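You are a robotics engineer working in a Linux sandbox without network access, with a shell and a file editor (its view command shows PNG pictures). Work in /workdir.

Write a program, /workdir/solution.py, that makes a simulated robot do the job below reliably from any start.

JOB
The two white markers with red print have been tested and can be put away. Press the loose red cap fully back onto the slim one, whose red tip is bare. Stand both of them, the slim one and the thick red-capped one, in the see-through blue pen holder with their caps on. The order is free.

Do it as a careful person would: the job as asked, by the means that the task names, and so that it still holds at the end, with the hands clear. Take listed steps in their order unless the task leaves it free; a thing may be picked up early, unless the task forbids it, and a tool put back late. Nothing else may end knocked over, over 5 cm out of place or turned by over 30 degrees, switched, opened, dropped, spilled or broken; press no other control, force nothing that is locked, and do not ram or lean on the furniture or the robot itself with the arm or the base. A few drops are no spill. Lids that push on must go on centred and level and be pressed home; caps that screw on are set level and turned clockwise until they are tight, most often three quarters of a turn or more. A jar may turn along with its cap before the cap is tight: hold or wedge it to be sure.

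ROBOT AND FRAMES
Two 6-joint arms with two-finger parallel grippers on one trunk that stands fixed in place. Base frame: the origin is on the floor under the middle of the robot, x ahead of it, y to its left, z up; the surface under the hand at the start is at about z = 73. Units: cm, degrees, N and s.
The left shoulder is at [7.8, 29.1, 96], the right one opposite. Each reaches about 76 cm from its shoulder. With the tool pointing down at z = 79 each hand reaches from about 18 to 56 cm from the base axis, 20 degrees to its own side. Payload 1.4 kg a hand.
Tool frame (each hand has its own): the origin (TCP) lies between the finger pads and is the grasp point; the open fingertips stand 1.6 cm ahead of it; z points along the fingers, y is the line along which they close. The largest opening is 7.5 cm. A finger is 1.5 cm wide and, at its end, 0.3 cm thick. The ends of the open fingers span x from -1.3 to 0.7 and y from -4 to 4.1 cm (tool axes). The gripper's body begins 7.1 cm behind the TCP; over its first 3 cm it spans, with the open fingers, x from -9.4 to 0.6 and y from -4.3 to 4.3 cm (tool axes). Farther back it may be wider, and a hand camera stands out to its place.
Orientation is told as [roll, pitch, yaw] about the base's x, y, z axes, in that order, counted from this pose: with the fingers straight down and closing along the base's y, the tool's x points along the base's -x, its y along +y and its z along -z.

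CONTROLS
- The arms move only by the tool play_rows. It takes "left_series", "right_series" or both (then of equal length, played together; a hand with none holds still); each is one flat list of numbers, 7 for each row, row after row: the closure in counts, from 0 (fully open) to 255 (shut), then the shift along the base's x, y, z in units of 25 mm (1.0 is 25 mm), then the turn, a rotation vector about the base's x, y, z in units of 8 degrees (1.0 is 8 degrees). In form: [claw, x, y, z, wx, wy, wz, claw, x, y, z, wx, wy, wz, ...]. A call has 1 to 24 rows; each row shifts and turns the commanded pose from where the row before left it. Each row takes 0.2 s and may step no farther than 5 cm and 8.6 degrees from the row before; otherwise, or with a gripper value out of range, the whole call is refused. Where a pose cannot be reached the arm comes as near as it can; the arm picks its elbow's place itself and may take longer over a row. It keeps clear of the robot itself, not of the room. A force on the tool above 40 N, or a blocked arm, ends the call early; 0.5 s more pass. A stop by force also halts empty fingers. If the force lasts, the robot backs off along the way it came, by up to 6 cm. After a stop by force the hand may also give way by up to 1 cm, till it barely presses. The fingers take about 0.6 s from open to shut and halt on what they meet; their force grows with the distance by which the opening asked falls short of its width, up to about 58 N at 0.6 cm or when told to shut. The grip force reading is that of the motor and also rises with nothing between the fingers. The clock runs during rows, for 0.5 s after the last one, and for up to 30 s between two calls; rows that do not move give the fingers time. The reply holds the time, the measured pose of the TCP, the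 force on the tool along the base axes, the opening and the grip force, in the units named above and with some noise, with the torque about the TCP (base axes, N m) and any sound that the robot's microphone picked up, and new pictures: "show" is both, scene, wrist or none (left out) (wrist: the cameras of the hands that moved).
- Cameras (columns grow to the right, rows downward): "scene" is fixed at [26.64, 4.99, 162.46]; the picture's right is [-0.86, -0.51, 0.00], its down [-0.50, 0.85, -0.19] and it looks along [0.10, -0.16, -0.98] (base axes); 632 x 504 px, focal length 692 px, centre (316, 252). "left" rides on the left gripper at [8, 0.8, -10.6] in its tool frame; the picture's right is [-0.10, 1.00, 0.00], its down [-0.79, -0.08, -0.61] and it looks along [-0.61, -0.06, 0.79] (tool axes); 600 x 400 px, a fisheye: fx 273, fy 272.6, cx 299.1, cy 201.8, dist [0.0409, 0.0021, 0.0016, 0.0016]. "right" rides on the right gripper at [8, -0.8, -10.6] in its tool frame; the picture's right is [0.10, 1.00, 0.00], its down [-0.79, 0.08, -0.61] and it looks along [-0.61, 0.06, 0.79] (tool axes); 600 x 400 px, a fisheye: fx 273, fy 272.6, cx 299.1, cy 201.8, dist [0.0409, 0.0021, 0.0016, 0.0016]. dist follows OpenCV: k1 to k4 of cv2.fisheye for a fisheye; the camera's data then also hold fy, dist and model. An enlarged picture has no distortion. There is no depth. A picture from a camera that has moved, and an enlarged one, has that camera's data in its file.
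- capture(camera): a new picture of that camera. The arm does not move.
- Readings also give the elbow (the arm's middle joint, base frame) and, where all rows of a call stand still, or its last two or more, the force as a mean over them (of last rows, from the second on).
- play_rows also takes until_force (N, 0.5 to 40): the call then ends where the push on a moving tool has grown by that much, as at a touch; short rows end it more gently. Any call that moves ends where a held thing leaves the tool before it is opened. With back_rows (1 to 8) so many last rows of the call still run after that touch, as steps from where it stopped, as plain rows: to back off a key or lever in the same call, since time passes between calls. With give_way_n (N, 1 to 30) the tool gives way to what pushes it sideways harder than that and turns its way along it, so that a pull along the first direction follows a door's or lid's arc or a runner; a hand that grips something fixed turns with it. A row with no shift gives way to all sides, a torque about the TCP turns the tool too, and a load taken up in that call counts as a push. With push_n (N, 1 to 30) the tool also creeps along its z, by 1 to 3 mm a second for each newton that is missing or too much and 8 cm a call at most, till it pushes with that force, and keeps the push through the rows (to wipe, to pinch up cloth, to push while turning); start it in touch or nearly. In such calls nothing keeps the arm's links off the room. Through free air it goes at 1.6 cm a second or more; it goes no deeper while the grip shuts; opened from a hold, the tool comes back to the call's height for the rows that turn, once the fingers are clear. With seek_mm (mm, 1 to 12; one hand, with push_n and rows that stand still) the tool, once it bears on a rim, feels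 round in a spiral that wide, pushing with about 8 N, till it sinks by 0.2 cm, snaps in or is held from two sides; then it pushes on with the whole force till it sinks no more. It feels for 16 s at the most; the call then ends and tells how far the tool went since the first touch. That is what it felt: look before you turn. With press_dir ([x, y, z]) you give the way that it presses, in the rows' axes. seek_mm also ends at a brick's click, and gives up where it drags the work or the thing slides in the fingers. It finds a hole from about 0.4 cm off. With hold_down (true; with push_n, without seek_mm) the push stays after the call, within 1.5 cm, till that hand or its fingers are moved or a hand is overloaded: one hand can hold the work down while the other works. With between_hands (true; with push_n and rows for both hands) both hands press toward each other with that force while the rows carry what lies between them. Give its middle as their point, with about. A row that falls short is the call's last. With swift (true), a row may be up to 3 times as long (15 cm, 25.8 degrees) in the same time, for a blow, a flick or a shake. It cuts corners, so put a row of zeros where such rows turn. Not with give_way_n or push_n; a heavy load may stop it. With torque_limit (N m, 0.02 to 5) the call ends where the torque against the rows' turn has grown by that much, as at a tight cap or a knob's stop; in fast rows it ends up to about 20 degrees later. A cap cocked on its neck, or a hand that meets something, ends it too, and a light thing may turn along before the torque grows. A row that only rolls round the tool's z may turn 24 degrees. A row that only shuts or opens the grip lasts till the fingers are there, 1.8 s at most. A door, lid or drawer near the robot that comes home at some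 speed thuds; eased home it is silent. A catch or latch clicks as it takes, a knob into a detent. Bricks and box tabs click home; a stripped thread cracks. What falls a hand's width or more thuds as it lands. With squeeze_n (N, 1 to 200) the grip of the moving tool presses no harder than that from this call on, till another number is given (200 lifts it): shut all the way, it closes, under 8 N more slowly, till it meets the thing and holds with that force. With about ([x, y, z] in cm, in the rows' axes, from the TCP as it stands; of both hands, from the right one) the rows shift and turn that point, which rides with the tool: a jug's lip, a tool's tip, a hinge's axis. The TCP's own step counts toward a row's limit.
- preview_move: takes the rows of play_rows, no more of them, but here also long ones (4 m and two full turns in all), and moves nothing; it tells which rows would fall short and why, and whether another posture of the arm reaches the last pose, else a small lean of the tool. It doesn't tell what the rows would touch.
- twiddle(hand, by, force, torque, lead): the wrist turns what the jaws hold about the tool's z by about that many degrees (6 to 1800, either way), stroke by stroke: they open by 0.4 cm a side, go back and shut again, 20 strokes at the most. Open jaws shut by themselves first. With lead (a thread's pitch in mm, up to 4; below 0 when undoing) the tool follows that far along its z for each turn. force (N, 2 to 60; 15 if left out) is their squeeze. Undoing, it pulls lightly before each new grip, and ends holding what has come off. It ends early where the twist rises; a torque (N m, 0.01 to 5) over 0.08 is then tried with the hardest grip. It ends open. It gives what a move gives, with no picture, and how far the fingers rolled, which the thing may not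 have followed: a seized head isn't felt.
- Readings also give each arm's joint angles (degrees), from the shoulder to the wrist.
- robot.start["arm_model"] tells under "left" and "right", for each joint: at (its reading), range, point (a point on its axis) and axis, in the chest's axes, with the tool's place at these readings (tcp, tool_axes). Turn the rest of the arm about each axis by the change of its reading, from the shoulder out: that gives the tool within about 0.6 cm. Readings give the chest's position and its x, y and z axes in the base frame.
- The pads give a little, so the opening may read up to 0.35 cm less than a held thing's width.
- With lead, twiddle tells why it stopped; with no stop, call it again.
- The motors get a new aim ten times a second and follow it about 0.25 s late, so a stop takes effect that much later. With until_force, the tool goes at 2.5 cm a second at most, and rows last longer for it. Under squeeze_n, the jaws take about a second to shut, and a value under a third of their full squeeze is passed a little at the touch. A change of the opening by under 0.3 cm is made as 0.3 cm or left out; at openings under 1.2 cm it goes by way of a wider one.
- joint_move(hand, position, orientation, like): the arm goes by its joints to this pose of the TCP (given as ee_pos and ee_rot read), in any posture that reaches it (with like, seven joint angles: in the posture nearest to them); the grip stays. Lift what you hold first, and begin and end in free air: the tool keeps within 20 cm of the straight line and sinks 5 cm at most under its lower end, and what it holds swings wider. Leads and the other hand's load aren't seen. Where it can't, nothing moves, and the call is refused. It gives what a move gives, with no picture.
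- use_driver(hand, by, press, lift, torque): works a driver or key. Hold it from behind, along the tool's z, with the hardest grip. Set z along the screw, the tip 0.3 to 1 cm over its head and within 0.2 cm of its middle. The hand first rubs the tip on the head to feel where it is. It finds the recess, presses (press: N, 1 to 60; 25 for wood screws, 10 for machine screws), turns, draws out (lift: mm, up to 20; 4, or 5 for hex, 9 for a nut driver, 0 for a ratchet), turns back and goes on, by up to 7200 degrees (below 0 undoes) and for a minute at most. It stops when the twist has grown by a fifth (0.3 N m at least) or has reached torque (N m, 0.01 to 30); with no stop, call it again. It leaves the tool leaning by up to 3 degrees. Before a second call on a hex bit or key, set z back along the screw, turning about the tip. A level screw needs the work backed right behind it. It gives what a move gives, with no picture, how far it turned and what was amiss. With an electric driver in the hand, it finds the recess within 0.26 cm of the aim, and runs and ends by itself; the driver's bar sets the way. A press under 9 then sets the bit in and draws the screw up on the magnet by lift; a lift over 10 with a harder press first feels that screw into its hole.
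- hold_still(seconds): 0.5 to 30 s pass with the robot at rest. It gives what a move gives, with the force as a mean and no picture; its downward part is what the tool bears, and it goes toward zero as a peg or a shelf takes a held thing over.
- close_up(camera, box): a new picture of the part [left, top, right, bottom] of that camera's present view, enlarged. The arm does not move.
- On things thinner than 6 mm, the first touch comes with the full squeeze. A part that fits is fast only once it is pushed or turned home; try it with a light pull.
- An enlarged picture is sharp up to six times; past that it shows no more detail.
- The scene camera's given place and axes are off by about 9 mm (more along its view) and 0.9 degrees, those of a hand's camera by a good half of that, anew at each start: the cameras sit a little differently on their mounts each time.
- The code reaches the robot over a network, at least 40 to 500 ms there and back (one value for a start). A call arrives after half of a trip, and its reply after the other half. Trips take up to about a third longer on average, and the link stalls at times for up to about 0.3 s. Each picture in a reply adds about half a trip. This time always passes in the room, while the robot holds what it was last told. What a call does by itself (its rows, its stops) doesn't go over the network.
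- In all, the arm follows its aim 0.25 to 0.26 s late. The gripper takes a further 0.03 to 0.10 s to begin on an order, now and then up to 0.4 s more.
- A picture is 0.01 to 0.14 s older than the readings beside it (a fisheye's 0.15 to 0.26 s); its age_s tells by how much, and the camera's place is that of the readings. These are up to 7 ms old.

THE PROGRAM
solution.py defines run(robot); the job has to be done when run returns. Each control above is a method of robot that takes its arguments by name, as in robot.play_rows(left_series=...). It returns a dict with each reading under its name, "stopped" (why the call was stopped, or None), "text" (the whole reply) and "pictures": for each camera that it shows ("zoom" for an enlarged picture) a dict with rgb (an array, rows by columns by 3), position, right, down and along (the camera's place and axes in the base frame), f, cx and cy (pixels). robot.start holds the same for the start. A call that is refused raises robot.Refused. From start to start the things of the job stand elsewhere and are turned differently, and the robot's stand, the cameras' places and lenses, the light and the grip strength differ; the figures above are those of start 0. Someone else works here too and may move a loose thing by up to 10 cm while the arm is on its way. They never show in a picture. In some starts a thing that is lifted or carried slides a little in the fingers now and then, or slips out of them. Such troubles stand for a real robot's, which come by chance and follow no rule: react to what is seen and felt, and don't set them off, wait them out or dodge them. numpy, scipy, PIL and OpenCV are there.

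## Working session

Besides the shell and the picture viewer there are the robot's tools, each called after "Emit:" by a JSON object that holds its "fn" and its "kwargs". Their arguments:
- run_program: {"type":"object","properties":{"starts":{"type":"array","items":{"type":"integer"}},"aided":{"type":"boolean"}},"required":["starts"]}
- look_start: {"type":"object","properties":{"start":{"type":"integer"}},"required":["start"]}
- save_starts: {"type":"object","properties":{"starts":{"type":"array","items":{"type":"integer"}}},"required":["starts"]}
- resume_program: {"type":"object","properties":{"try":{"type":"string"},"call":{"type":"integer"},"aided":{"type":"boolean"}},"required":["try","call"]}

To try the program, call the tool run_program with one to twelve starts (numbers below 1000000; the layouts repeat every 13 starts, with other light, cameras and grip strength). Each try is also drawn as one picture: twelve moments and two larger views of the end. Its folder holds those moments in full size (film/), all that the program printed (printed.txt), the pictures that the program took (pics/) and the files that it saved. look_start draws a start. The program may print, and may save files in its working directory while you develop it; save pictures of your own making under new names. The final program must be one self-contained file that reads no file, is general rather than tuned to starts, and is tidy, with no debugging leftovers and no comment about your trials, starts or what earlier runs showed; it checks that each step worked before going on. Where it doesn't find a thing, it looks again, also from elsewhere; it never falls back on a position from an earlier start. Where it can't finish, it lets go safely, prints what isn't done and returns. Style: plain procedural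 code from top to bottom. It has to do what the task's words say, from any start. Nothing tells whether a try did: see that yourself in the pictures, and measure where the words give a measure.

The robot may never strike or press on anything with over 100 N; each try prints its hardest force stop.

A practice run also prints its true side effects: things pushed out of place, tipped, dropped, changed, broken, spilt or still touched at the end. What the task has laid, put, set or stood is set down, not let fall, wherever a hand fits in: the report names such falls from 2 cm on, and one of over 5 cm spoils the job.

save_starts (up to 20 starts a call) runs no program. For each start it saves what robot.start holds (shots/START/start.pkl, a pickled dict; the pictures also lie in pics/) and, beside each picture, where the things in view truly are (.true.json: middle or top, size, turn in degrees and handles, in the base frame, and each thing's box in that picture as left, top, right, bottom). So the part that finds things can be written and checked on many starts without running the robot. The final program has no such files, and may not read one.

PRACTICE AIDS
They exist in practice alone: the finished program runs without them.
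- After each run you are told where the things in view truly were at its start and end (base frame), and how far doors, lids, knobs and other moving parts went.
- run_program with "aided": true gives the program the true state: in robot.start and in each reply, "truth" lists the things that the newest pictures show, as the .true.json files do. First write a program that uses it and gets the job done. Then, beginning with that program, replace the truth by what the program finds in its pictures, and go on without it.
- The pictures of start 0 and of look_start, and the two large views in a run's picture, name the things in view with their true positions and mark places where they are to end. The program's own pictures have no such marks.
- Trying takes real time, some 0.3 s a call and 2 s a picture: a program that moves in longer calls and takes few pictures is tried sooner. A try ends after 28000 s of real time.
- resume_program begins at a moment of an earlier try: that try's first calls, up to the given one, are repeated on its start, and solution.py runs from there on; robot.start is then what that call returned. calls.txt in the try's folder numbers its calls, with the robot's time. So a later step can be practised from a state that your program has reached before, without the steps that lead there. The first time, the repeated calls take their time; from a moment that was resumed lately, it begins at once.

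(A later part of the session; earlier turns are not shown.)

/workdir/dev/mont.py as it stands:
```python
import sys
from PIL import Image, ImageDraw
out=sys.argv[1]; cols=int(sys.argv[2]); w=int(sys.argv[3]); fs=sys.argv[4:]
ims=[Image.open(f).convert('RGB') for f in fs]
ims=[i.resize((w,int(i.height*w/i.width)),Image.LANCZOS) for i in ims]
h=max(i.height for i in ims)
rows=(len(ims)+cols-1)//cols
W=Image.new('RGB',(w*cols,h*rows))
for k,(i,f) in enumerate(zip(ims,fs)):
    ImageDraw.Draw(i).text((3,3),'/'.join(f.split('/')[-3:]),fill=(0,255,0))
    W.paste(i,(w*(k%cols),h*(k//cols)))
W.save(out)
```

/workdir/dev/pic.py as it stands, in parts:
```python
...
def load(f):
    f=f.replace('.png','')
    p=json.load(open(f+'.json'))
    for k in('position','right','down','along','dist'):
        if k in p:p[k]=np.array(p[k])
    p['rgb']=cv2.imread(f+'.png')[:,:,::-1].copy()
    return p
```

Emit:
{"fn": "run_program", "kwargs": {"starts": [100], "aided": true}}

```text
start 100: the program ran to its end; ended at 327 s after 257 calls; force stops 0; side effects: none; picture: runs/015_start100/film.png
truly, at the start (base frame, cm): red ink permanent marker middle [44.8, 5.4, 73.8], turned 179.0 degrees; pen holder top [56.0, -3.9, 73.4], turned 9.0 degrees; red ink slim permanent marker middle [45.0, -11.6, 73.6], turned 180.0 degrees; slim permanent marker cap middle [34.9, -3.0, 75.1], turned 180.0 degrees; refillable permanent marker cap middle [46.8, 16.4, 73.8], turned 117.0 degrees; permanent marker cap middle [44.7, 0.3, 73.8], turned 179.0 degrees; black ink refillable permanent marker middle [51.4, 18.7, 73.8], turned 117.0 degrees; rubber stamp middle [49.0, 32.0, 76.9], turned -160.0 degrees; fineliner middle [54.8, -9.9, 73.5], turned -142.0 degrees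; pen holder middle [56.0, -3.9, 78.4], turned 9.0 degrees; fineliner cap middle [58.1, -14.0, 73.6], turned -141.0 degrees; curled top note middle [63.7, -22.2, 75.9], its own corners [[68.0, -21.7, 79.0], [59.7, -23.8, 79.0], [59.8, -24.6, 73.6], [68.2, -22.5, 73.6]], 36% lying open; click pen middle [63.0, -21.2, 74.0], turned 104.0 degrees; sticky note pad middle [63.2, -20.2, 73.3], turned -166.0 degrees; slim permanent marker cap middle [65.9, 4.3, 73.7], turned 28.0 degrees; slim whiteboard marker cap middle [69.3, 8.5, 73.7], turned 20.0 degrees
truly, at the end (base frame, cm): red ink permanent marker middle [58.9, -4.1, 80.0], turned -119.0 degrees; pen holder top [56.0, -3.9, 73.4], turned 9.0 degrees; red ink slim permanent marker middle [53.6, -3.4, 79.9], turned 8.0 degrees; rubber stamp middle [49.0, 32.0, 76.9], turned -160.0 degrees; refillable permanent marker cap middle [46.8, 16.4, 73.8], turned 117.0 degrees; black ink refillable permanent marker middle [51.4, 18.7, 73.8], turned 117.0 degrees; ink pad middle [50.0, 46.0, 73.8], turned 180.0 degrees; slim permanent marker cap middle [53.6, -3.3, 85.0], turned 113.0 degrees; fineliner middle [54.8, -9.9, 73.5], turned -142.0 degrees; fineliner cap middle [58.1, -14.0, 73.6], turned -141.0 degrees; permanent marker cap middle [58.8, -4.1, 85.2], turned -119.0 degrees; curled top note middle [63.7, -22.2, 75.9], its own corners [[68.0, -21.7, 79.0], [59.7, -23.8, 79.0], [59.8, -24.6, 73.6], [68.2, -22.5, 73.6]], 36% lying open; pen holder middle [56.0, -3.9, 78.4], turned 9.0 degrees; marker refill pot middle [50.0, 61.0, 76.5], turned -120.0 degrees; click pen middle [63.0, -21.2, 74.0], turned 104.0 degrees
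truly, parts that move: click pen button slides from 0 (shut) to 8 (open) mm: -0 at the start, -0 to -0 on the way, -0 at the end
06 -0.49] w [0.2 1.4 1.1 1.1 0.5 0.4] Fz 3.3
[307|237]       steer r by [ 0.09 -0.13 -2.55] off [ 0.03 -0.11 -0.03] 0.3 lag [ 0.01  0.09 -0.5 ] w [0.2 1.4 0.9 0.7 0.3 0.4] Fz 2.0
[308|238]       steer r by [-0.03  0.11 -0.4 ] off [0.09 0.12 0.17] 0.3 lag [ 0.23  0.31 -0.12] w [0.  1.5 0.6 1.2 0.4 0.1] Fz 3.8
[309|239]       steer r by [-0.09 -0.12 -0.4 ] off [0.05 0.11 0.09] 0.4 lag [-0.11  0.08 -0.55] w [0.1 1.6 0.  2.  0.2 0.4] Fz 4.5
[310|240]       steer r by [-0.05 -0.11 -0.4 ] off [-0.04 -0.09 -0.17] 0.3 lag [-0.03  0.14 -0.39] w [0.1 1.4 0.  1.3 0.  0.2] Fz -1.5
[311|241]       steer r by [ 0.04  0.09 -0.4 ] off [-0.15  0.07  0.07] 0.3 lag [ 0.13  0.07 -0.46] w [0.  1.5 0.3 1.  0.  0.3] Fz 3.2
[312|242]       steer r by [ 0.15 -0.07 -0.4 ] off [0.07 0.05 0.36] 0.7 lag [ 0.05  0.02 -0.82] w [0.  1.8 0.3 0.8 0.  0.2] Fz 2.4
[313|243]       steer r by [-0.07 -0.05 -0.4 ] off [0.06 0.1  0.35] 0.5 lag [-0.18 -0.12 -1.41] w [0.  2.1 0.3 1.  0.2 0.1] Fz 4.4
[313|243]    floor -0.06
[313|243] TRUTH thick [58.9, -4.1, 80.0] y-119 t0; slim [53.3, -3.7, 92.0] y8 t3; holder [56.0, -3.9, 78.4] y9 t0
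[317|246]       steer r by [-2.45 -4.18  2.23] off [ 0.09 -0.03  0.1 ] 0.3 lag [-0.03  0.06  0.27] w [0.  1.4 0.4 0.9 0.3 0.4] Fz -3.7
[317|247]    in holder left slim mid [52.75 -3.4  80.63] axis [0.07 0.03 1.  ] score 0.95
[317|247] travel left [25. 30. 95.] rows 10 spare 8.14
[320|248] travel right [ 25. -30.  95.] rows 15 spare 0.3
[324|251]    holder {top: ([55.72, -3.  , 83.88]), spin: (48.53), score: 0.89, axis: ([ 0., -0.,  1.])}
[324|252]    find scene rough 0.29 thick mid [ 65.12 -20.04  73.85] axis [-0.9  -0.43  0.  ] score 0.20
[324|253]    find scene rough 0.26 thick mid [ 62.8  -22.18  73.85] axis [-0.99 -0.14  0.  ] score 0.15
[324|254]    find scene rough 0.26 thick mid [ 63.67 -18.09  73.85] axis [ 0.85 -0.53  0.  ] score 0.14
[324|255]    find scene rough 0.24 thick mid [ 61.78 -21.04  73.85] axis [1.   0.04 0.  ] score 0.15
[324|256]    find scene rough 0.33 slim mid [ 64.85 -19.89  73.65] axis [-0.87 -0.49  0.  ] score 0.20
[324|257]    find scene rough 0.3 slim mid [ 62.94 -22.44  73.65] axis [0.99 0.15 0.  ] score 0.15
[324|257] SURVEY [55.71 -3.   83.9 ] []
[324|257] TRUTH thick [58.9, -4.1, 80.0] y-119 t0; slim [53.6, -3.4, 79.9] y8 t0; cap [53.6, -3.3, 85.0] y113 t0; holder [56.0, -3.9, 78.4] y9 t0
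[324|257] TRUTH thick [58.9, -4.1, 80.0] y-119 t0; slim [53.6, -3.4, 79.9] y8 t0; cap [53.6, -3.3, 85.0] y113 t0; holder [56.0, -3.9, 78.4] y9 t0
```

```bash
cd /workdir; grep -v "steer" runs/015_start100/printed.txt | grep -v "find scene\|holder {" | cut -c1-230
```

```text
[0|0] travel left [25. 30. 95.] rows 6 spare 8.14
[2|1] KEYS [stopped, text, time, left_ee_pos, left_ee_rot, left_ft_force, left_torque, left_finger_gap, left_grip_force, left_joint angles, left_elbow, right_ee_pos, right_ee_rot, right_ft_force, right_torque, right_finger_gap, ri
[2|1] travel right [ 25. -30.  95.] rows 5 spare 2.15
[4|7] SURVEY [55.7  -3.03 83.9 ] [thick mid [44.41  6.   73.85] axis [-0.01 -1.    0.  ] score 0.71, bare mid [ 44.55 -10.59  73.65] axis [-0.01 -1.    0.  ] score 0.86, cap mid [34.58 -2.02 75.15] axis [0. 0. 1.] score 0.95]
[4|7] TRUTH thick [44.8, 5.4, 73.8] y179 t90; slim [45.0, -11.6, 73.6] y180 t90; cap [34.9, -3.0, 75.1] y180 t0; holder [56.0, -3.9, 78.4] y9 t0
[4|7] take thick ((1.31), left, {name: thick, foot: ([12.03,  0.  ,  2.73]), axis: ([-0.99,  0.  , -0.14]), score: 1.0}, ([ 0.98, -0.01,  0.17]))
[4|7] travel left [44.17  0.63 81.87] rows 14 spare 0.3
[10|9]    pick thick mid [44.4   5.42 73.3 ] axis [ 0.04 -1.   -0.02] score 0.86 at [44.29  0.65 82.68]
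[12|11]    pick thick mid [44.57  5.14 73.46] axis [ 0.04 -1.   -0.02] score 0.84 at [44.5  -0.38 77.21]
[17|16]    touch 0.8
[19|18]    gap 1.72
[21|20]    grip left {name: thick, foot: ([12.03,  0.  ,  2.73]), axis: ([-0.99,  0.  , -0.14]), score: 1.0} -> {name: thick, foot: ([12.18, -0.06,  3.92]), axis: ([-0.99,  0.02, -0.15]), score: 0.83} gap 1.72
[21|20] insertion left ((0.21), ([-0.06, -2.46,  0.  ]), ([0.94, 0.34, 0.  ]))
[21|20] lookouts [(3.63), ([ 49.19, -14.18,  96.48]), ([ 36.78,  -2.96, 104.31])]
[21|20] travel left [ 54.71  -3.61 100.53] rows 25 spare 0.3
[27|23]    grip left {name: thick, foot: ([12.18, -0.06,  3.92]), axis: ([-0.99,  0.02, -0.15]), score: 0.83} -> {name: thick, foot: ([12.14, -0.07,  3.91]), axis: ([-0.99,  0.02, -0.15]), score: 0.54} gap 1.72
[27|23] travel right [ 49.19 -14.18  96.48] rows 9 spare 2.15
[30|25]    watch {top: ([56.16, -3.7 , 82.92]), spin: (49.75), score: 0.88, axis: ([0.01, 0.02, 1.  ])} thick mid [56.33 -6.34 94.9 ] axis [-0.02  0.    1.  ] score 0.28 own thick mid [55.52 -5.62 95.34] axis [-0.01 -0.    1.  ] s
[30|25] TRUTH thick [55.2, -5.5, 94.9] y-139 t5; slim [45.0, -11.6, 73.6] y180 t90; holder [56.0, -3.9, 78.4] y9 t0
[30|25] travel right [ 36.78  -2.96 104.31] rows 10 spare 0.06
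[33|27]    watch {top: ([56.54, -5.07, 83.7 ]), spin: (49.71), score: 0.88, axis: ([0.  , 0.04, 1.  ])} thick mid [54.81 -6.11 95.25] axis [0.01 0.02 1.  ] score 0.65 own thick mid [55.51 -5.6  95.31] axis [-0.01 -0.    1.  ] scor
[33|27] TRUTH thick [55.2, -5.5, 94.9] y-139 t5; slim [45.0, -11.6, 73.6] y180 t90; holder [56.0, -3.9, 78.4] y9 t0
[35|28] travel right [ 25. -30.  95.] rows 10 spare 2.15
[38|29] FAILED store_marker (thick,)
[38|29] travel left [31. 24. 88.] rows 15 spare 0.3
[41|34] SURVEY [55.7  -3.03 83.9 ] [bare mid [ 44.55 -10.59  73.65] axis [-0.01 -1.    0.  ] score 0.86, cap mid [34.51 -2.03 75.15] axis [0. 0. 1.] score 0.96]
[41|34] TRUTH thick [25.3, 24.1, 84.6] y-84 t68; slim [45.0, -11.6, 73.6] y180 t90; cap [34.9, -3.0, 75.1] y180 t0; holder [56.0, -3.9, 78.4] y9 t0
[41|34] insertion left ((0.26), ([2.46, 0.06, 0.  ]), ([0.77, 0.64, 0.  ]))
[41|34] lookouts [(3.51), ([ 52.41, -11.89,  94.48]), ([40.28, -8.57, 98.48])]
[41|34] travel left [ 56.69  -1.53 100.48] rows 15 spare 0.3
[47|36]    grip left {name: thick, foot: ([12.14, -0.07,  3.91]), axis: ([-0.99,  0.02, -0.15]), score: 0.54} -> {name: thick, foot: ([12.08,  0.  ,  3.96]), axis: ([-0.99,  0.02, -0.15]), score: 0.62} gap 1.72
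[47|36] travel right [ 52.41 -11.89  94.48] rows 10 spare 2.15
[50|38]    watch {top: ([56.3 , -3.71, 83.08]), spin: (49.91), score: 0.94, axis: ([0.01, 0.02, 1.  ])} thick mid [57.9  -1.15 93.97] axis [-0.05  0.01  1.  ] score 0.55 own thick mid [57.96 -2.57 94.89] axis [ 0.01 -0.    1.  ] s
[50|38] TRUTH thick [57.4, -2.1, 94.5] y-118 t4; slim [45.0, -11.6, 73.6] y180 t90; holder [56.0, -3.9, 78.4] y9 t0
[50|38] travel right [40.28 -8.57 98.48] rows 7 spare 2.15
[52|40]    watch {top: ([56.4 , -4.67, 83.1 ]), spin: (48.61), score: 0.67, axis: ([0.01, 0.04, 1.  ])} thick mid [58.89 -2.21 93.81] axis [-0.01  0.02  1.  ] score 0.76 own thick mid [57.96 -2.59 94.9 ] axis [ 0. -0.  1.] score 0
[52|40] TRUTH thick [57.4, -2.1, 94.6] y-118 t4; slim [45.0, -11.6, 73.6] y180 t90; holder [56.0, -3.9, 78.4] y9 t0
[52|40]    offset [-0.76  1.82  4.25] resid [ 0.  0.  0. -0.] tilts [-3.31  0.56] lean [-3.31 -1.23  0.  ]
[56|43]    watch {top: ([56.27, -4.72, 83.22]), spin: (48.98), score: 0.64, axis: ([0.01, 0.04, 1.  ])} thick mid [59.34 -4.1  90.91] axis [0.06 0.04 1.  ] score 0.68 own thick mid [58.93 -4.27 91.94] axis [0.07 0.01 1.  ] score 0
[56|43] TRUTH thick [58.3, -3.8, 91.5] y-119 t1; slim [45.0, -11.6, 73.6] y180 t90; holder [56.0, -3.9, 78.4] y9 t0
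[56|43] enter miss [-0.76  1.82  4.25] surprise [-0.1   0.03 -0.18]
[63|49]    rim -1.9
[63|49] TRUTH thick [58.3, -3.8, 91.5] y-119 t1; slim [45.0, -11.6, 73.6] y180 t90; holder [56.0, -3.9, 78.4] y9 t0
[71|57]    floor 0.0
[71|57] TRUTH thick [58.3, -3.8, 91.5] y-119 t1; slim [45.0, -11.6, 73.6] y180 t90; holder [56.0, -3.9, 78.4] y9 t0
[76|61]    in holder right thick mid [58.81 -5.15 79.78] axis [-0.02  0.03  1.  ] score 0.95
[76|61] travel right [ 25. -30.  95.] rows 9 spare 2.15
[78|62] travel left [25. 30. 95.] rows 16 spare 0.3
[82|67] SURVEY [55.7  -3.03 83.9 ] [bare mid [ 44.55 -10.59  73.65] axis [-0.01 -1.    0.  ] score 0.86, cap mid [34.52 -2.03 75.15] axis [0. 0. 1.] score 0.95]
[82|67] TRUTH thick [58.9, -4.1, 80.0] y-119 t0; slim [45.0, -11.6, 73.6] y180 t90; cap [34.9, -3.0, 75.1] y180 t0; holder [56.0, -3.9, 78.4] y9 t0
[82|67] take cap ((0.06), left, {name: cap, foot: ([0.67, 0.  , 3.41]), axis: ([-0.37,  0.  , -0.93]), score: 1.0}, ([ 0.87, -0.5 ,  0.  ]))
[82|67] travel left [34.84 -1.46 83.41] rows 16 spare 0.3
[88|69]    pick cap mid [34.05 -3.01 74.93] axis [0.07 0.02 1.  ] score 0.94 at [34.77 -1.25 83.83]
[90|71]    pick cap mid [34.35 -3.07 74.91] axis [0.07 0.   1.  ] score 0.87 at [34.57 -2.36 79.  ]
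[96|75]    gap 1.35
[98|77]    grip left {name: cap, foot: ([0.67, 0.  , 3.41]), axis: ([-0.37,  0.  , -0.93]), score: 1.0} -> {name: cap, foot: ([0.43, 0.23, 2.9 ]), axis: ([-0.38,  0.  , -0.93]), score: 0.86} gap 1.35
[98|77] travel left [31. 24. 88.] rows 18 spare 0.3
[103|78] take bare ((0.06), right, {name: bare, foot: ([-7.35,  0.  ,  3.57]), axis: ([ 0.94,  0.  , -0.34]), score: 1.0}, ([-1.  ,  0.01,  0.  ]))
[103|78] travel right [ 44.54 -12.37  81.49] rows 13 spare 0.3
[106|80]    pick bare mid [ 45.02 -11.34  72.84] axis [ 0.01 -1.    0.03] score 0.95 at [ 44.76 -12.33  82.12]
[108|82]    pick bare mid [ 45.14 -11.36  72.76] axis [ 0.01 -1.    0.02] score 0.90 at [ 44.86 -13.06  76.79]
[112|86]    touch 0.89
[115|88]    gap 1.12
[116|90]    grip right {name: bare, foot: ([-7.35,  0.  ,  3.57]), axis: ([ 0.94,  0.  , -0.34]), score: 1.0} -> {name: bare, foot: ([-6.82,  0.01,  3.91]), axis: ([ 0.92, -0.01, -0.38]), score: 0.69} gap 1.12
[116|90] capping ((0.63), ([27.,  2., 73.]), ([0.87, 0.5 , 0.  ]), ([ 0.64, -0.77,  0.  ]))
[116|90] travel right [27.58  1.16 83.8 ] rows 27 spare 0.3
[124|93]    grip right {name: bare, foot: ([-6.82,  0.01,  3.91]), axis: ([ 0.92, -0.01, -0.38]), score: 0.69} -> {name: bare, foot: ([-7.08, -0.1 ,  4.02]), axis: ([ 0.92, -0.  , -0.38]), score: 0.53} gap 1.12
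[131|101] stand -0.47
[131|101] travel left [26.59  1.87 91.09] rows 18 spare 0.01
[135|103]    grip left {name: cap, foot: ([0.43, 0.23, 2.9 ]), axis: ([-0.38,  0.  , -0.93]), score: 0.86} -> {name: cap, foot: ([0.38, 0.19, 3.  ]), axis: ([-0.37,  0.01, -0.93]), score: 0.82} gap 1.3
[135|104]    nib for left bare mid [25.3   2.25 78.5 ] axis [ 0.04 -0.02  1.  ] score 0.93 for right bare mid [27.04  2.12 78.91] axis [ 0.01 -0.01  1.  ] score 0.53
[137|106]    sight right bare mid [27.04  2.18 78.9 ] axis [ 0.01 -0.02  1.  ] score 0.77 cap mid [26.62  1.6  89.33] axis [-0.02 -0.01  1.  ] score 0.72
[137|107]    sight left bare mid [25.32  2.07 78.41] axis [ 0.05 -0.02  1.  ] score 0.89 cap mid [25.49  2.12 89.18] axis [-0.  0.  1.] score 0.89
[137|107]    offset [-0.55 -0.19  1.75] resid [ 0. -0.  0.  0.] tilts [-1.26  2.79] lean [-2.35  1.66 -0.  ]
[137|107] align miss 0.59 gap 1.75 angle 2.88
[137|107] TRUTH slim [27.2, 2.0, 79.4] y63 t1; cap [26.2, 2.0, 89.4] y168 t5
[140|110]    sight right bare mid [27.04  2.18 78.92] axis [ 0.01 -0.02  1.  ] score 0.76 cap mid [26.9   1.87 88.36] axis [-0.01 -0.02  1.  ] score 0.67
[140|111]    sight left bare mid [25.22  2.03 78.38] axis [ 0.06 -0.01  1.  ] score 0.90 cap mid [26.09  2.16 88.43] axis [ 0.04 -0.03  1.  ] score 0.89
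[140|111]    offset [-0.16 -0.16  0.94] resid [ 0. -0.  0.  0.] tilts [-0.86  0.04] lean [-0.73 -0.46 -0.  ]
[140|111] align miss 0.22 gap 0.94 angle 0.86
[140|111] TRUTH slim [27.2, 2.0, 79.4] y63 t1; cap [26.7, 1.9, 88.7] y168 t2
[154|124]    slid 0.16
[154|125]    press 6 [ 0.    0.03 -0.01] [ 0.2  -0.23 -0.1 ] F [1.4, -2.9, 7.1] R [27.62  1.31 80.62]
[156|126]    press 12 [ 0.02  0.07 -0.1 ] [ 0.47 -0.26 -0.38] F [-2.3, 3.2, 13.1] R [27.62  1.32 80.61]
[156|127] TEXT [heard: snap]
[156|127]    press 18 [ 0.09  0.09 -0.22] [ 0.67 -0.35 -0.42] F [0.1, -0.2, 17.6] R [27.63  1.32 80.6 ]
[156|127] TRUTH slim [27.2, 2.0, 79.4] y63 t1; cap [26.7, 1.9, 88.7] y168 t2
[158|129]    seat cap mid [27.01  2.07 84.19] axis [ 0.01 -0.02  1.  ] score 0.53 9.48
[162|131] travel left [25. 30. 95.] rows 19 spare 0.3
[166|132] put down 0.5
[166|132] travel right [ 36.43 -12.85  78.67] rows 18 spare 0.3
[179|141]    set down -0.02
[183|144] travel right [ 25. -30.  95.] rows 12 spare 0.3
[186|148] SURVEY [55.7  -3.04 83.9 ] [slim mid [ 36.68 -12.49  73.65] axis [-0.48  0.88  0.  ] score 0.91]
[186|148] TRUTH thick [58.9, -4.1, 80.0] y-119 t0; slim [37.4, -13.8, 73.7] y29 t90; cap [34.9, -9.3, 73.6] y-151 t90; holder [56.0, -3.9, 78.4] y9 t0
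[186|148] take slim ((0.35), right, {name: slim, foot: ([11.43,  0.  ,  4.36]), axis: ([-0.96,  0.  , -0.28]), score: 1.0}, ([-0.88, -0.48,  0.  ]))
[186|148] travel right [34.12 -7.76 81.69] rows 17 spare 0.3
[192|150]    pick slim mid [ 37.62 -13.92  73.52] axis [-0.5   0.87 -0.  ] score 0.88 at [34.12 -7.51 82.13]
[194|152]    pick slim mid [ 37.63 -13.87  73.37] axis [-0.49  0.87 -0.01] score 0.92 at [34.89 -9.35 77.43]
[200|158]    touch 0.61
[202|160]    gap 1.35
[204|162]    grip right {name: slim, foot: ([11.43,  0.  ,  4.36]), axis: ([-0.96,  0.  , -0.28]), score: 1.0} -> {name: slim, foot: ([11.39, -0.22,  4.08]), axis: ([-0.97,  0.01, -0.23]), score: 0.76} gap 1.35
[204|162] insertion right ((0.33), ([-0.07, -2.46,  0.  ]), ([-0.87,  0.5 ,  0.  ]))
[204|162] lookouts [(3.36), ([39.6 , -0.16, 98.33]), ([52.51,  5.84, 94.33])]
[204|162] travel right [ 54.89  -6.63 101.92] rows 27 spare 0.3
[211|165]    grip right {name: slim, foot: ([11.39, -0.22,  4.08]), axis: ([-0.97,  0.01, -0.23]), score: 0.76} -> {name: slim, foot: ([11.45, -0.19,  3.98]), axis: ([-0.98,  0.01, -0.22]), score: 0.56} gap 1.35
[211|165] travel left [39.6  -0.16 98.33] rows 12 spare 4.45
[215|167]    watch {top: ([55.96, -3.36, 82.76]), spin: (50.43), score: 0.70, axis: ([0.06, 0.03, 1.  ])} slim mid [56.12 -4.13 96.73] axis [0.01 0.04 1.  ] score 0.53 own slim mid [55.57 -5.62 97.26] axis [0.01 0.02 1.  ] score 0
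[215|167] TRUTH thick [58.9, -4.1, 80.0] y-119 t0; slim [54.9, -5.8, 97.5] y9 t3; holder [56.0, -3.9, 78.4] y9 t0
[215|167] travel left [52.51  5.84 94.33] rows 8 spare 2.63
[218|169]    watch {top: ([55.82, -4.18, 83.7 ]), spin: (50.26), score: 0.63, axis: ([0.09, 0.03, 1.  ])} slim mid [52.18 -7.01 97.2 ] axis [0.03 0.02 1.  ] score 0.31 own slim mid [55.54 -5.64 97.21] axis [0.01 0.02 1.  ] score 0
[218|169] TRUTH thick [58.9, -4.1, 80.0] y-119 t0; slim [54.8, -5.8, 97.5] y9 t3; holder [56.0, -3.9, 78.4] y9 t0
[218|169]    offset [-4.95  2.22  7.81] resid [-0.01 -0.21 -0.01  0.21] tilts [0.21 3.04] lean [-2.67  0.23  0.  ]
[219|170] travel left [25. 30. 95.] rows 11 spare 4.84
[222|171] FAILED store_marker (slim,)
[222|171] travel right [ 31. -24.  88.] rows 14 spare 0.3
[225|174] SURVEY [55.7  -3.03 83.9 ] []
[225|174] TRUTH thick [58.9, -4.1, 80.0] y-119 t0; slim [26.4, -23.5, 85.0] y-70 t63; cap [31.0, -23.5, 87.3] y73 t63; holder [56.0, -3.9, 78.4] y9 t0
[225|174] insertion right ((0.35), ([-2.46, -0.05,  0.  ]), ([-0.94,  0.34,  0.  ]))
[225|174] lookouts [(3.84), ([ 36.78,  -2.99, 104.16]), ([51.33,  9.1 , 96.33])]
[225|174] travel right [ 52.66  -4.38 101.94] rows 16 spare 0.3
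[230|176]    grip right {name: slim, foot: ([11.45, -0.19,  3.98]), axis: ([-0.98,  0.01, -0.22]), score: 0.56} -> {name: slim, foot: ([11.45, -0.15,  3.94]), axis: ([-0.98,  0.01, -0.21]), score: 0.57} gap 1.35
[230|176] travel left [ 36.78  -2.99 104.16] rows 13 spare 2.27
[234|178]    watch {top: ([55.7 , -2.73, 82.55]), spin: (51.11), score: 0.91, axis: ([0.06, 0.03, 1.  ])} slim mid [50.05 -3.17 96.89] axis [0.05 0.16 0.99] score 0.49 own slim mid [52.87 -3.46 96.39] axis [0.02 0.   1.  ] score 0
[234|178] TRUTH thick [58.9, -4.1, 80.0] y-119 t0; slim [52.3, -3.8, 96.6] y18 t3; holder [56.0, -3.9, 78.4] y9 t0
[234|178] travel left [51.33  9.1  96.33] rows 23 spare 2.26
[240|180]    watch {top: ([55.69, -4.57, 83.71]), spin: (50.59), score: 0.64, axis: ([0.07, 0.04, 1.  ])} slim mid [52.8  -2.43 97.14] axis [-0.01 -0.02  1.  ] score 0.45 own slim mid [52.9  -3.43 96.43] axis [ 0.02 -0.    1.  ] s
[240|180] TRUTH thick [58.9, -4.1, 80.0] y-119 t0; slim [52.3, -3.8, 96.7] y18 t3; holder [56.0, -3.9, 78.4] y9 t0
[240|180]    offset [ 0.27 -1.72  4.78] resid [ 0.    0.07  0.01 -0.06] tilts [-7.69  5.25] lean [-6.3   6.49  0.  ]
[244|184]    watch {top: ([55.67, -4.58, 83.69]), spin: (50.63), score: 0.65, axis: ([0.07, 0.04, 1.  ])} slim mid [52.79 -3.09 93.45] axis [ 0.18 -0.1   0.98] score 0.58 own slim mid [53.13 -2.55 92.63] axis [ 0.14 -0.11  0.98] s
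[244|184] TRUTH thick [58.9, -4.1, 80.0] y-119 t0; slim [52.3, -2.7, 92.9] y19 t11; holder [56.0, -3.9, 78.4] y9 t0
[244|184] enter miss [ 0.27 -1.72  4.78] surprise [-0.84 -0.4   0.35]
[244|184] travel left [51.33  9.1  96.33] rows [] spare 6.99
[244|185]    watch {top: ([55.68, -4.6 , 83.67]), spin: (50.71), score: 0.64, axis: ([0.07, 0.03, 1.  ])} slim mid [52.74 -3.19 93.37] axis [ 0.18 -0.1   0.98] score 0.46 own slim mid [53.13 -2.55 92.63] axis [ 0.14 -0.11  0.98] s
[244|185] TRUTH thick [58.9, -4.1, 80.0] y-119 t0; slim [52.3, -2.7, 92.9] y19 t11; holder [56.0, -3.9, 78.4] y9 t0
[244|185] travel left [ 36.78  -2.99 104.16] rows 11 spare 2.07
[248|187]    watch {top: ([56.1 , -2.74, 82.86]), spin: (51.47), score: 0.82, axis: ([0.05, 0.03, 1.  ])} slim mid [53.89 -2.92 92.22] axis [ 0.13 -0.02  0.99] score 0.40 own slim mid [53.15 -2.56 92.64] axis [ 0.14 -0.11  0.98] s
[248|187] TRUTH thick [58.9, -4.1, 80.0] y-119 t0; slim [52.4, -2.8, 92.9] y19 t11; holder [56.0, -3.9, 78.4] y9 t0
[248|187]    offset [-1.39  0.04  2.24] resid [-0.02  0.15 -0.01 -0.16] tilts [-4.47  3.12] lean [ 4.48 -2.43  0.  ]
[252|191]    watch {top: ([55.77, -2.83, 82.64]), spin: (51.25), score: 0.82, axis: ([0.06, 0.02, 1.  ])} slim mid [54.05 -2.96 91.33] axis [ 0.06 -0.01  1.  ] score 0.40 own slim mid [54.01 -2.29 91.98] axis [ 0.06 -0.07  1.  ] s
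[252|191] TRUTH thick [58.9, -4.1, 80.0] y-119 t0; slim [53.4, -2.7, 92.2] y18 t7; holder [56.0, -3.9, 78.4] y9 t0
[252|191] enter miss [-1.39  0.04  2.24] surprise [0.21 0.03 0.29]
[259|198]    rim -0.26
[259|198] TRUTH thick [58.9, -4.1, 80.0] y-119 t0; slim [53.4, -2.7, 92.2] y18 t7; holder [56.0, -3.9, 78.4] y9 t0
[260|199] travel left [ 36.78  -2.99 104.16] rows [] spare 3.41
[260|200]    watch {top: ([55.72, -2.78, 82.67]), spin: (50.89), score: 0.82, axis: ([0.07, 0.03, 1.  ])} slim mid [53.89 -2.76 91.25] axis [0.03 0.02 1.  ] score 0.36 own slim mid [54.26 -2.01 92.4 ] axis [ 0.03 -0.08  1.  ] scor
[260|200] TRUTH thick [58.9, -4.1, 80.0] y-119 t0; slim [53.6, -2.4, 92.5] y19 t7; holder [56.0, -3.9, 78.4] y9 t0
[260|200] travel left [51.33  9.1  96.33] rows 11 spare 1.28
[264|202]    watch {top: ([55.75, -4.21, 83.67]), spin: (50.30), score: 0.65, axis: ([0.07, 0.04, 1.  ])} slim mid [53.97 -2.4  92.99] axis [ 0.07 -0.07  1.  ] score 0.65 own slim mid [54.27 -2.   92.43] axis [ 0.03 -0.08  1.  ] s
[264|202] TRUTH thick [58.9, -4.1, 80.0] y-119 t0; slim [53.6, -2.4, 92.6] y19 t7; holder [56.0, -3.9, 78.4] y9 t0
[264|202]    offset [ 0.79 -0.01  1.19] resid [-0.   -0.03 -0.    0.03] tilts [0.5  1.98] lean [-1.62 -0.54 -0.  ]
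[265|204]    watch {top: ([55.75, -4.24, 83.67]), spin: (50.79), score: 0.67, axis: ([0.07, 0.04, 1.  ])} slim mid [53.53 -2.26 93.25] axis [ 0.15 -0.05  0.99] score 0.45 own slim mid [53.5  -1.82 92.66] axis [ 0.06 -0.07  1.  ] s
[265|204] TRUTH thick [58.9, -4.1, 80.0] y-119 t0; slim [52.9, -2.2, 92.8] y18 t7; holder [56.0, -3.9, 78.4] y9 t0
[265|204] enter miss [ 0.79 -0.01  1.19] surprise [-0.12 -0.02 -0.03]
[272|211]    rim -1.31
[272|211] TRUTH thick [58.9, -4.1, 80.0] y-119 t0; slim [52.9, -2.2, 92.8] y18 t7; holder [56.0, -3.9, 78.4] y9 t0
[275|213] travel left [25. 30. 95.] rows 10 spare 5.55
[278|214] FAILED store_marker (slim,)
[278|214] travel right [ 31. -24.  88.] rows 16 spare 0.3
[282|217] SURVEY [55.7 -3.  83.9] []
[282|217] TRUTH thick [58.9, -4.1, 80.0] y-119 t0; slim [26.3, -23.6, 84.9] y-71 t63; cap [30.9, -23.6, 87.2] y72 t63; holder [56.0, -3.9, 78.4] y9 t0
[282|217] insertion right ((0.36), ([-2.46, -0.03,  0.  ]), ([-0.87,  0.5 ,  0.  ]))
[282|217] lookouts [(3.88), ([ 35.46,   4.41, 101.33]), ([ 50.89,  10.35, 100.47])]
[282|217] travel right [ 52.47  -4.19 101.93] rows 14 spare 0.3
[286|219]    grip right {name: slim, foot: ([11.45, -0.15,  3.94]), axis: ([-0.98,  0.01, -0.21]), score: 0.57} -> {name: slim, foot: ([11.52, -0.16,  3.92]), axis: ([-0.98,  0.01, -0.21]), score: 0.56} gap 1.33
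[286|219] travel left [ 35.46   4.41 101.33] rows 10 spare 7.57
[289|221]    watch {top: ([56.06, -3.58, 82.58]), spin: (49.83), score: 0.75, axis: ([0.07, 0.03, 1.  ])} slim mid [51.35 -2.39 96.41] axis [ 0.03 -0.01  1.  ] score 0.61 own slim mid [52.9  -3.47 96.51] axis [0.02 0.01 1.  ] scor
[289|221] TRUTH thick [58.9, -4.1, 80.0] y-119 t0; slim [52.3, -3.8, 96.8] y7 t3; holder [56.0, -3.9, 78.4] y9 t0
[289|221] travel left [ 50.89  10.35 100.47] rows 8 spare 3.5
[292|223]    watch {top: ([55.57, -4.27, 83.52]), spin: (51.06), score: 0.57, axis: ([0.05, 0.04, 1.  ])} slim mid [52.97 -3.7  97.23] axis [0.07 0.02 1.  ] score 0.42 own slim mid [52.91 -3.46 96.52] axis [0.02 0.01 1.  ] score 0
[292|223] TRUTH thick [58.9, -4.1, 80.0] y-119 t0; slim [52.3, -3.7, 96.8] y7 t3; holder [56.0, -3.9, 78.4] y9 t0
[292|223]    offset [-1.04  0.37  6.32] resid [ 0.01  0.11  0.   -0.12] tilts [ 3.15 -0.76] lean [ 1.16 -3.13 -0.  ]
[296|227]    watch {top: ([55.58, -4.21, 83.66]), spin: (51.17), score: 0.58, axis: ([0.06, 0.04, 1.  ])} slim mid [53.39 -3.54 92.61] axis [0.02 0.06 1.  ] score 0.74 own slim mid [53.88 -3.45 91.7 ] axis [-0.01  0.06  1.  ] scor
[296|227] TRUTH thick [58.9, -4.1, 80.0] y-119 t0; slim [53.3, -3.7, 92.0] y8 t3; holder [56.0, -3.9, 78.4] y9 t0
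[296|227] enter miss [-1.04  0.37  6.32] surprise [ 0.03 -0.12  0.16]
[303|234]    rim -1.94
[303|234] TRUTH thick [58.9, -4.1, 80.0] y-119 t0; slim [53.3, -3.7, 92.0] y8 t3; holder [56.0, -3.9, 78.4] y9 t0
[313|243]    floor -0.06
[313|243] TRUTH thick [58.9, -4.1, 80.0] y-119 t0; slim [53.3, -3.7, 92.0] y8 t3; holder [56.0, -3.9, 78.4] y9 t0
[317|247]    in holder left slim mid [52.75 -3.4  80.63] axis [0.07 0.03 1.  ] score 0.95
[317|247] travel left [25. 30. 95.] rows 10 spare 8.14
[320|248] travel right [ 25. -30.  95.] rows 15 spare 0.3
[324|257] SURVEY [55.71 -3.   83.9 ] []
[324|257] TRUTH thick [58.9, -4.1, 80.0] y-119 t0; slim [53.6, -3.4, 79.9] y8 t0; cap [53.6, -3.3, 85.0] y113 t0; holder [56.0, -3.9, 78.4] y9 t0
[324|257] TRUTH thick [58.9, -4.1, 80.0] y-119 t0; slim [53.6, -3.4, 79.9] y8 t0; cap [53.6, -3.3, 85.0] y113 t0; holder [56.0, -3.9, 78.4] y9 t0
```

View /workdir/runs/015_start100/film.png

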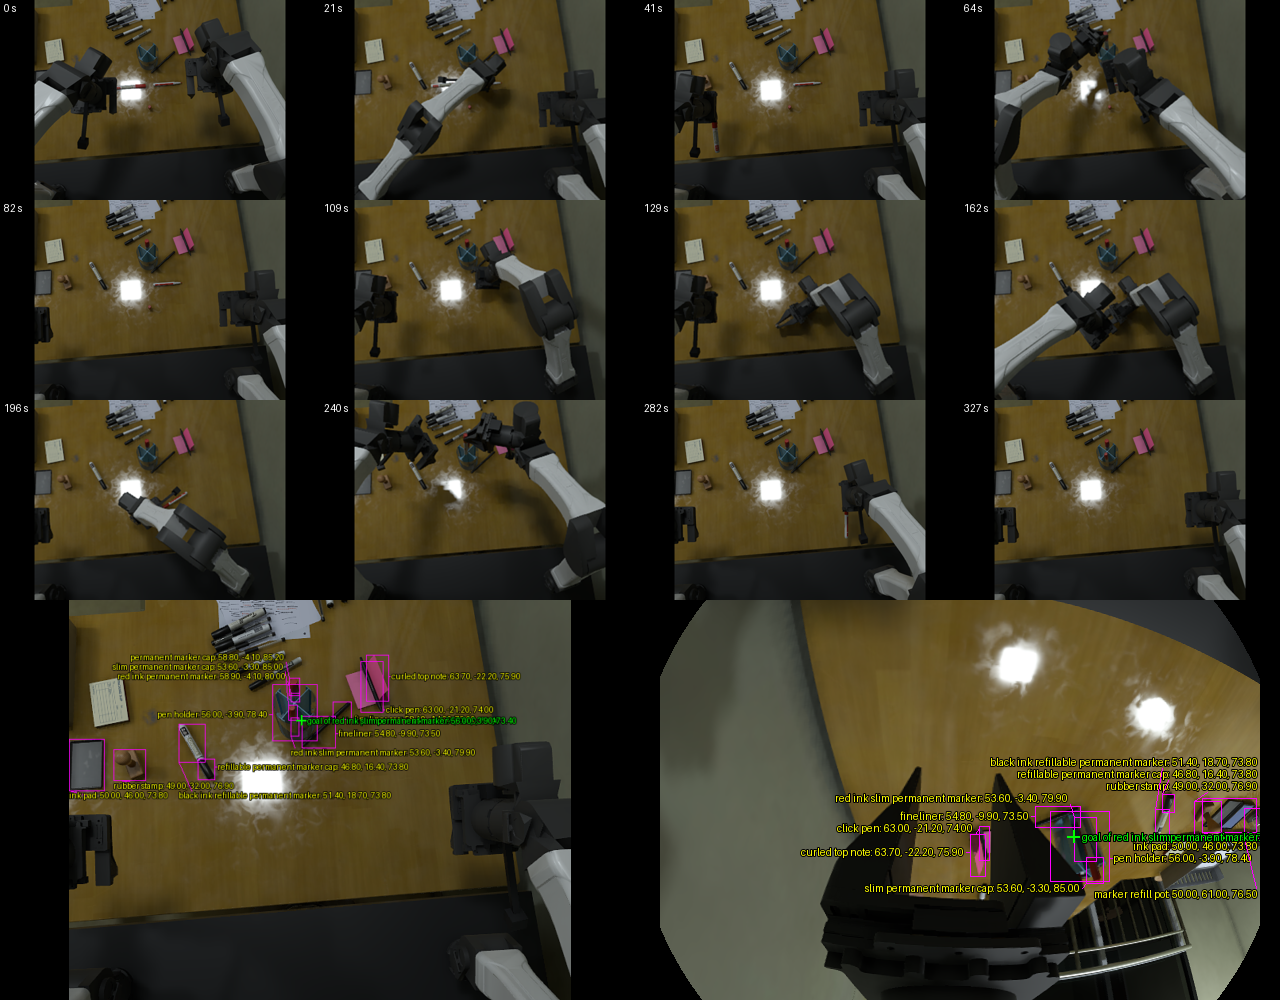

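```bash
cd /workdir && ls runs/015_start100/fit* | sed 's/.*fit_//; s/.jpg//' | tr '\n' ' '; python3 - <<'EOF'
import glob,os
fs=sorted(glob.glob('runs/015_start100/fit_*'))
sel=[f for a,f in zip(fs,fs[1:]) if 'holder' in a and ('thick' in f or 'slim' in f)]
import pickle
sel=[f for f in sel if pickle.load(open(f.replace('fit_','arg_')[:len('runs/015_start100/arg_000')]+'.pkl','rb'))[4][-1]==(0,11.0)]
print(len(sel)); os.system('python3 dev/mont.py dev/a.png 5 390 '+' '.join(sel[:15]))
EOF
```

```text
001_holder 002_thick 003_bare 004_cap 005_thick 006_thick 007_thick 008_thick 009_holder 010_thick 011_holder 012_thick 013_holder 014_bare 015_cap 016_thick 017_holder 018_thick 019_holder 020_thick 021_holder 022_thick 023_thick 024_holder 025_bare 026_cap 027_cap 028_cap 029_cap 030_bare 031_bare 032_bare 033_bare 034_cap 035_bare 036_bare 037_cap 038_bare 039_cap 040_bare 041_cap 042_bare 043_cap 044_cap 045_holder 046_slim 047_slim 048_slim 049_slim 050_slim 051_holder 052_slim 053_holder 054_slim 055_holder 056_slim 057_holder 058_slim 059_holder 060_slim 061_holder 062_slim 063_holder 064_slim 065_holder 066_slim 067_holder 068_slim 069_holder 070_slim 071_holder 072_slim 073_holder 074_slim 075_holder 076_slim 077_holder 078_slim 079_holder 080_slim 081_holder 082_slim 083_slim 084_holder 085_thick 086_thick 087_thick 088_thick 089_slim 090_slim 19
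```

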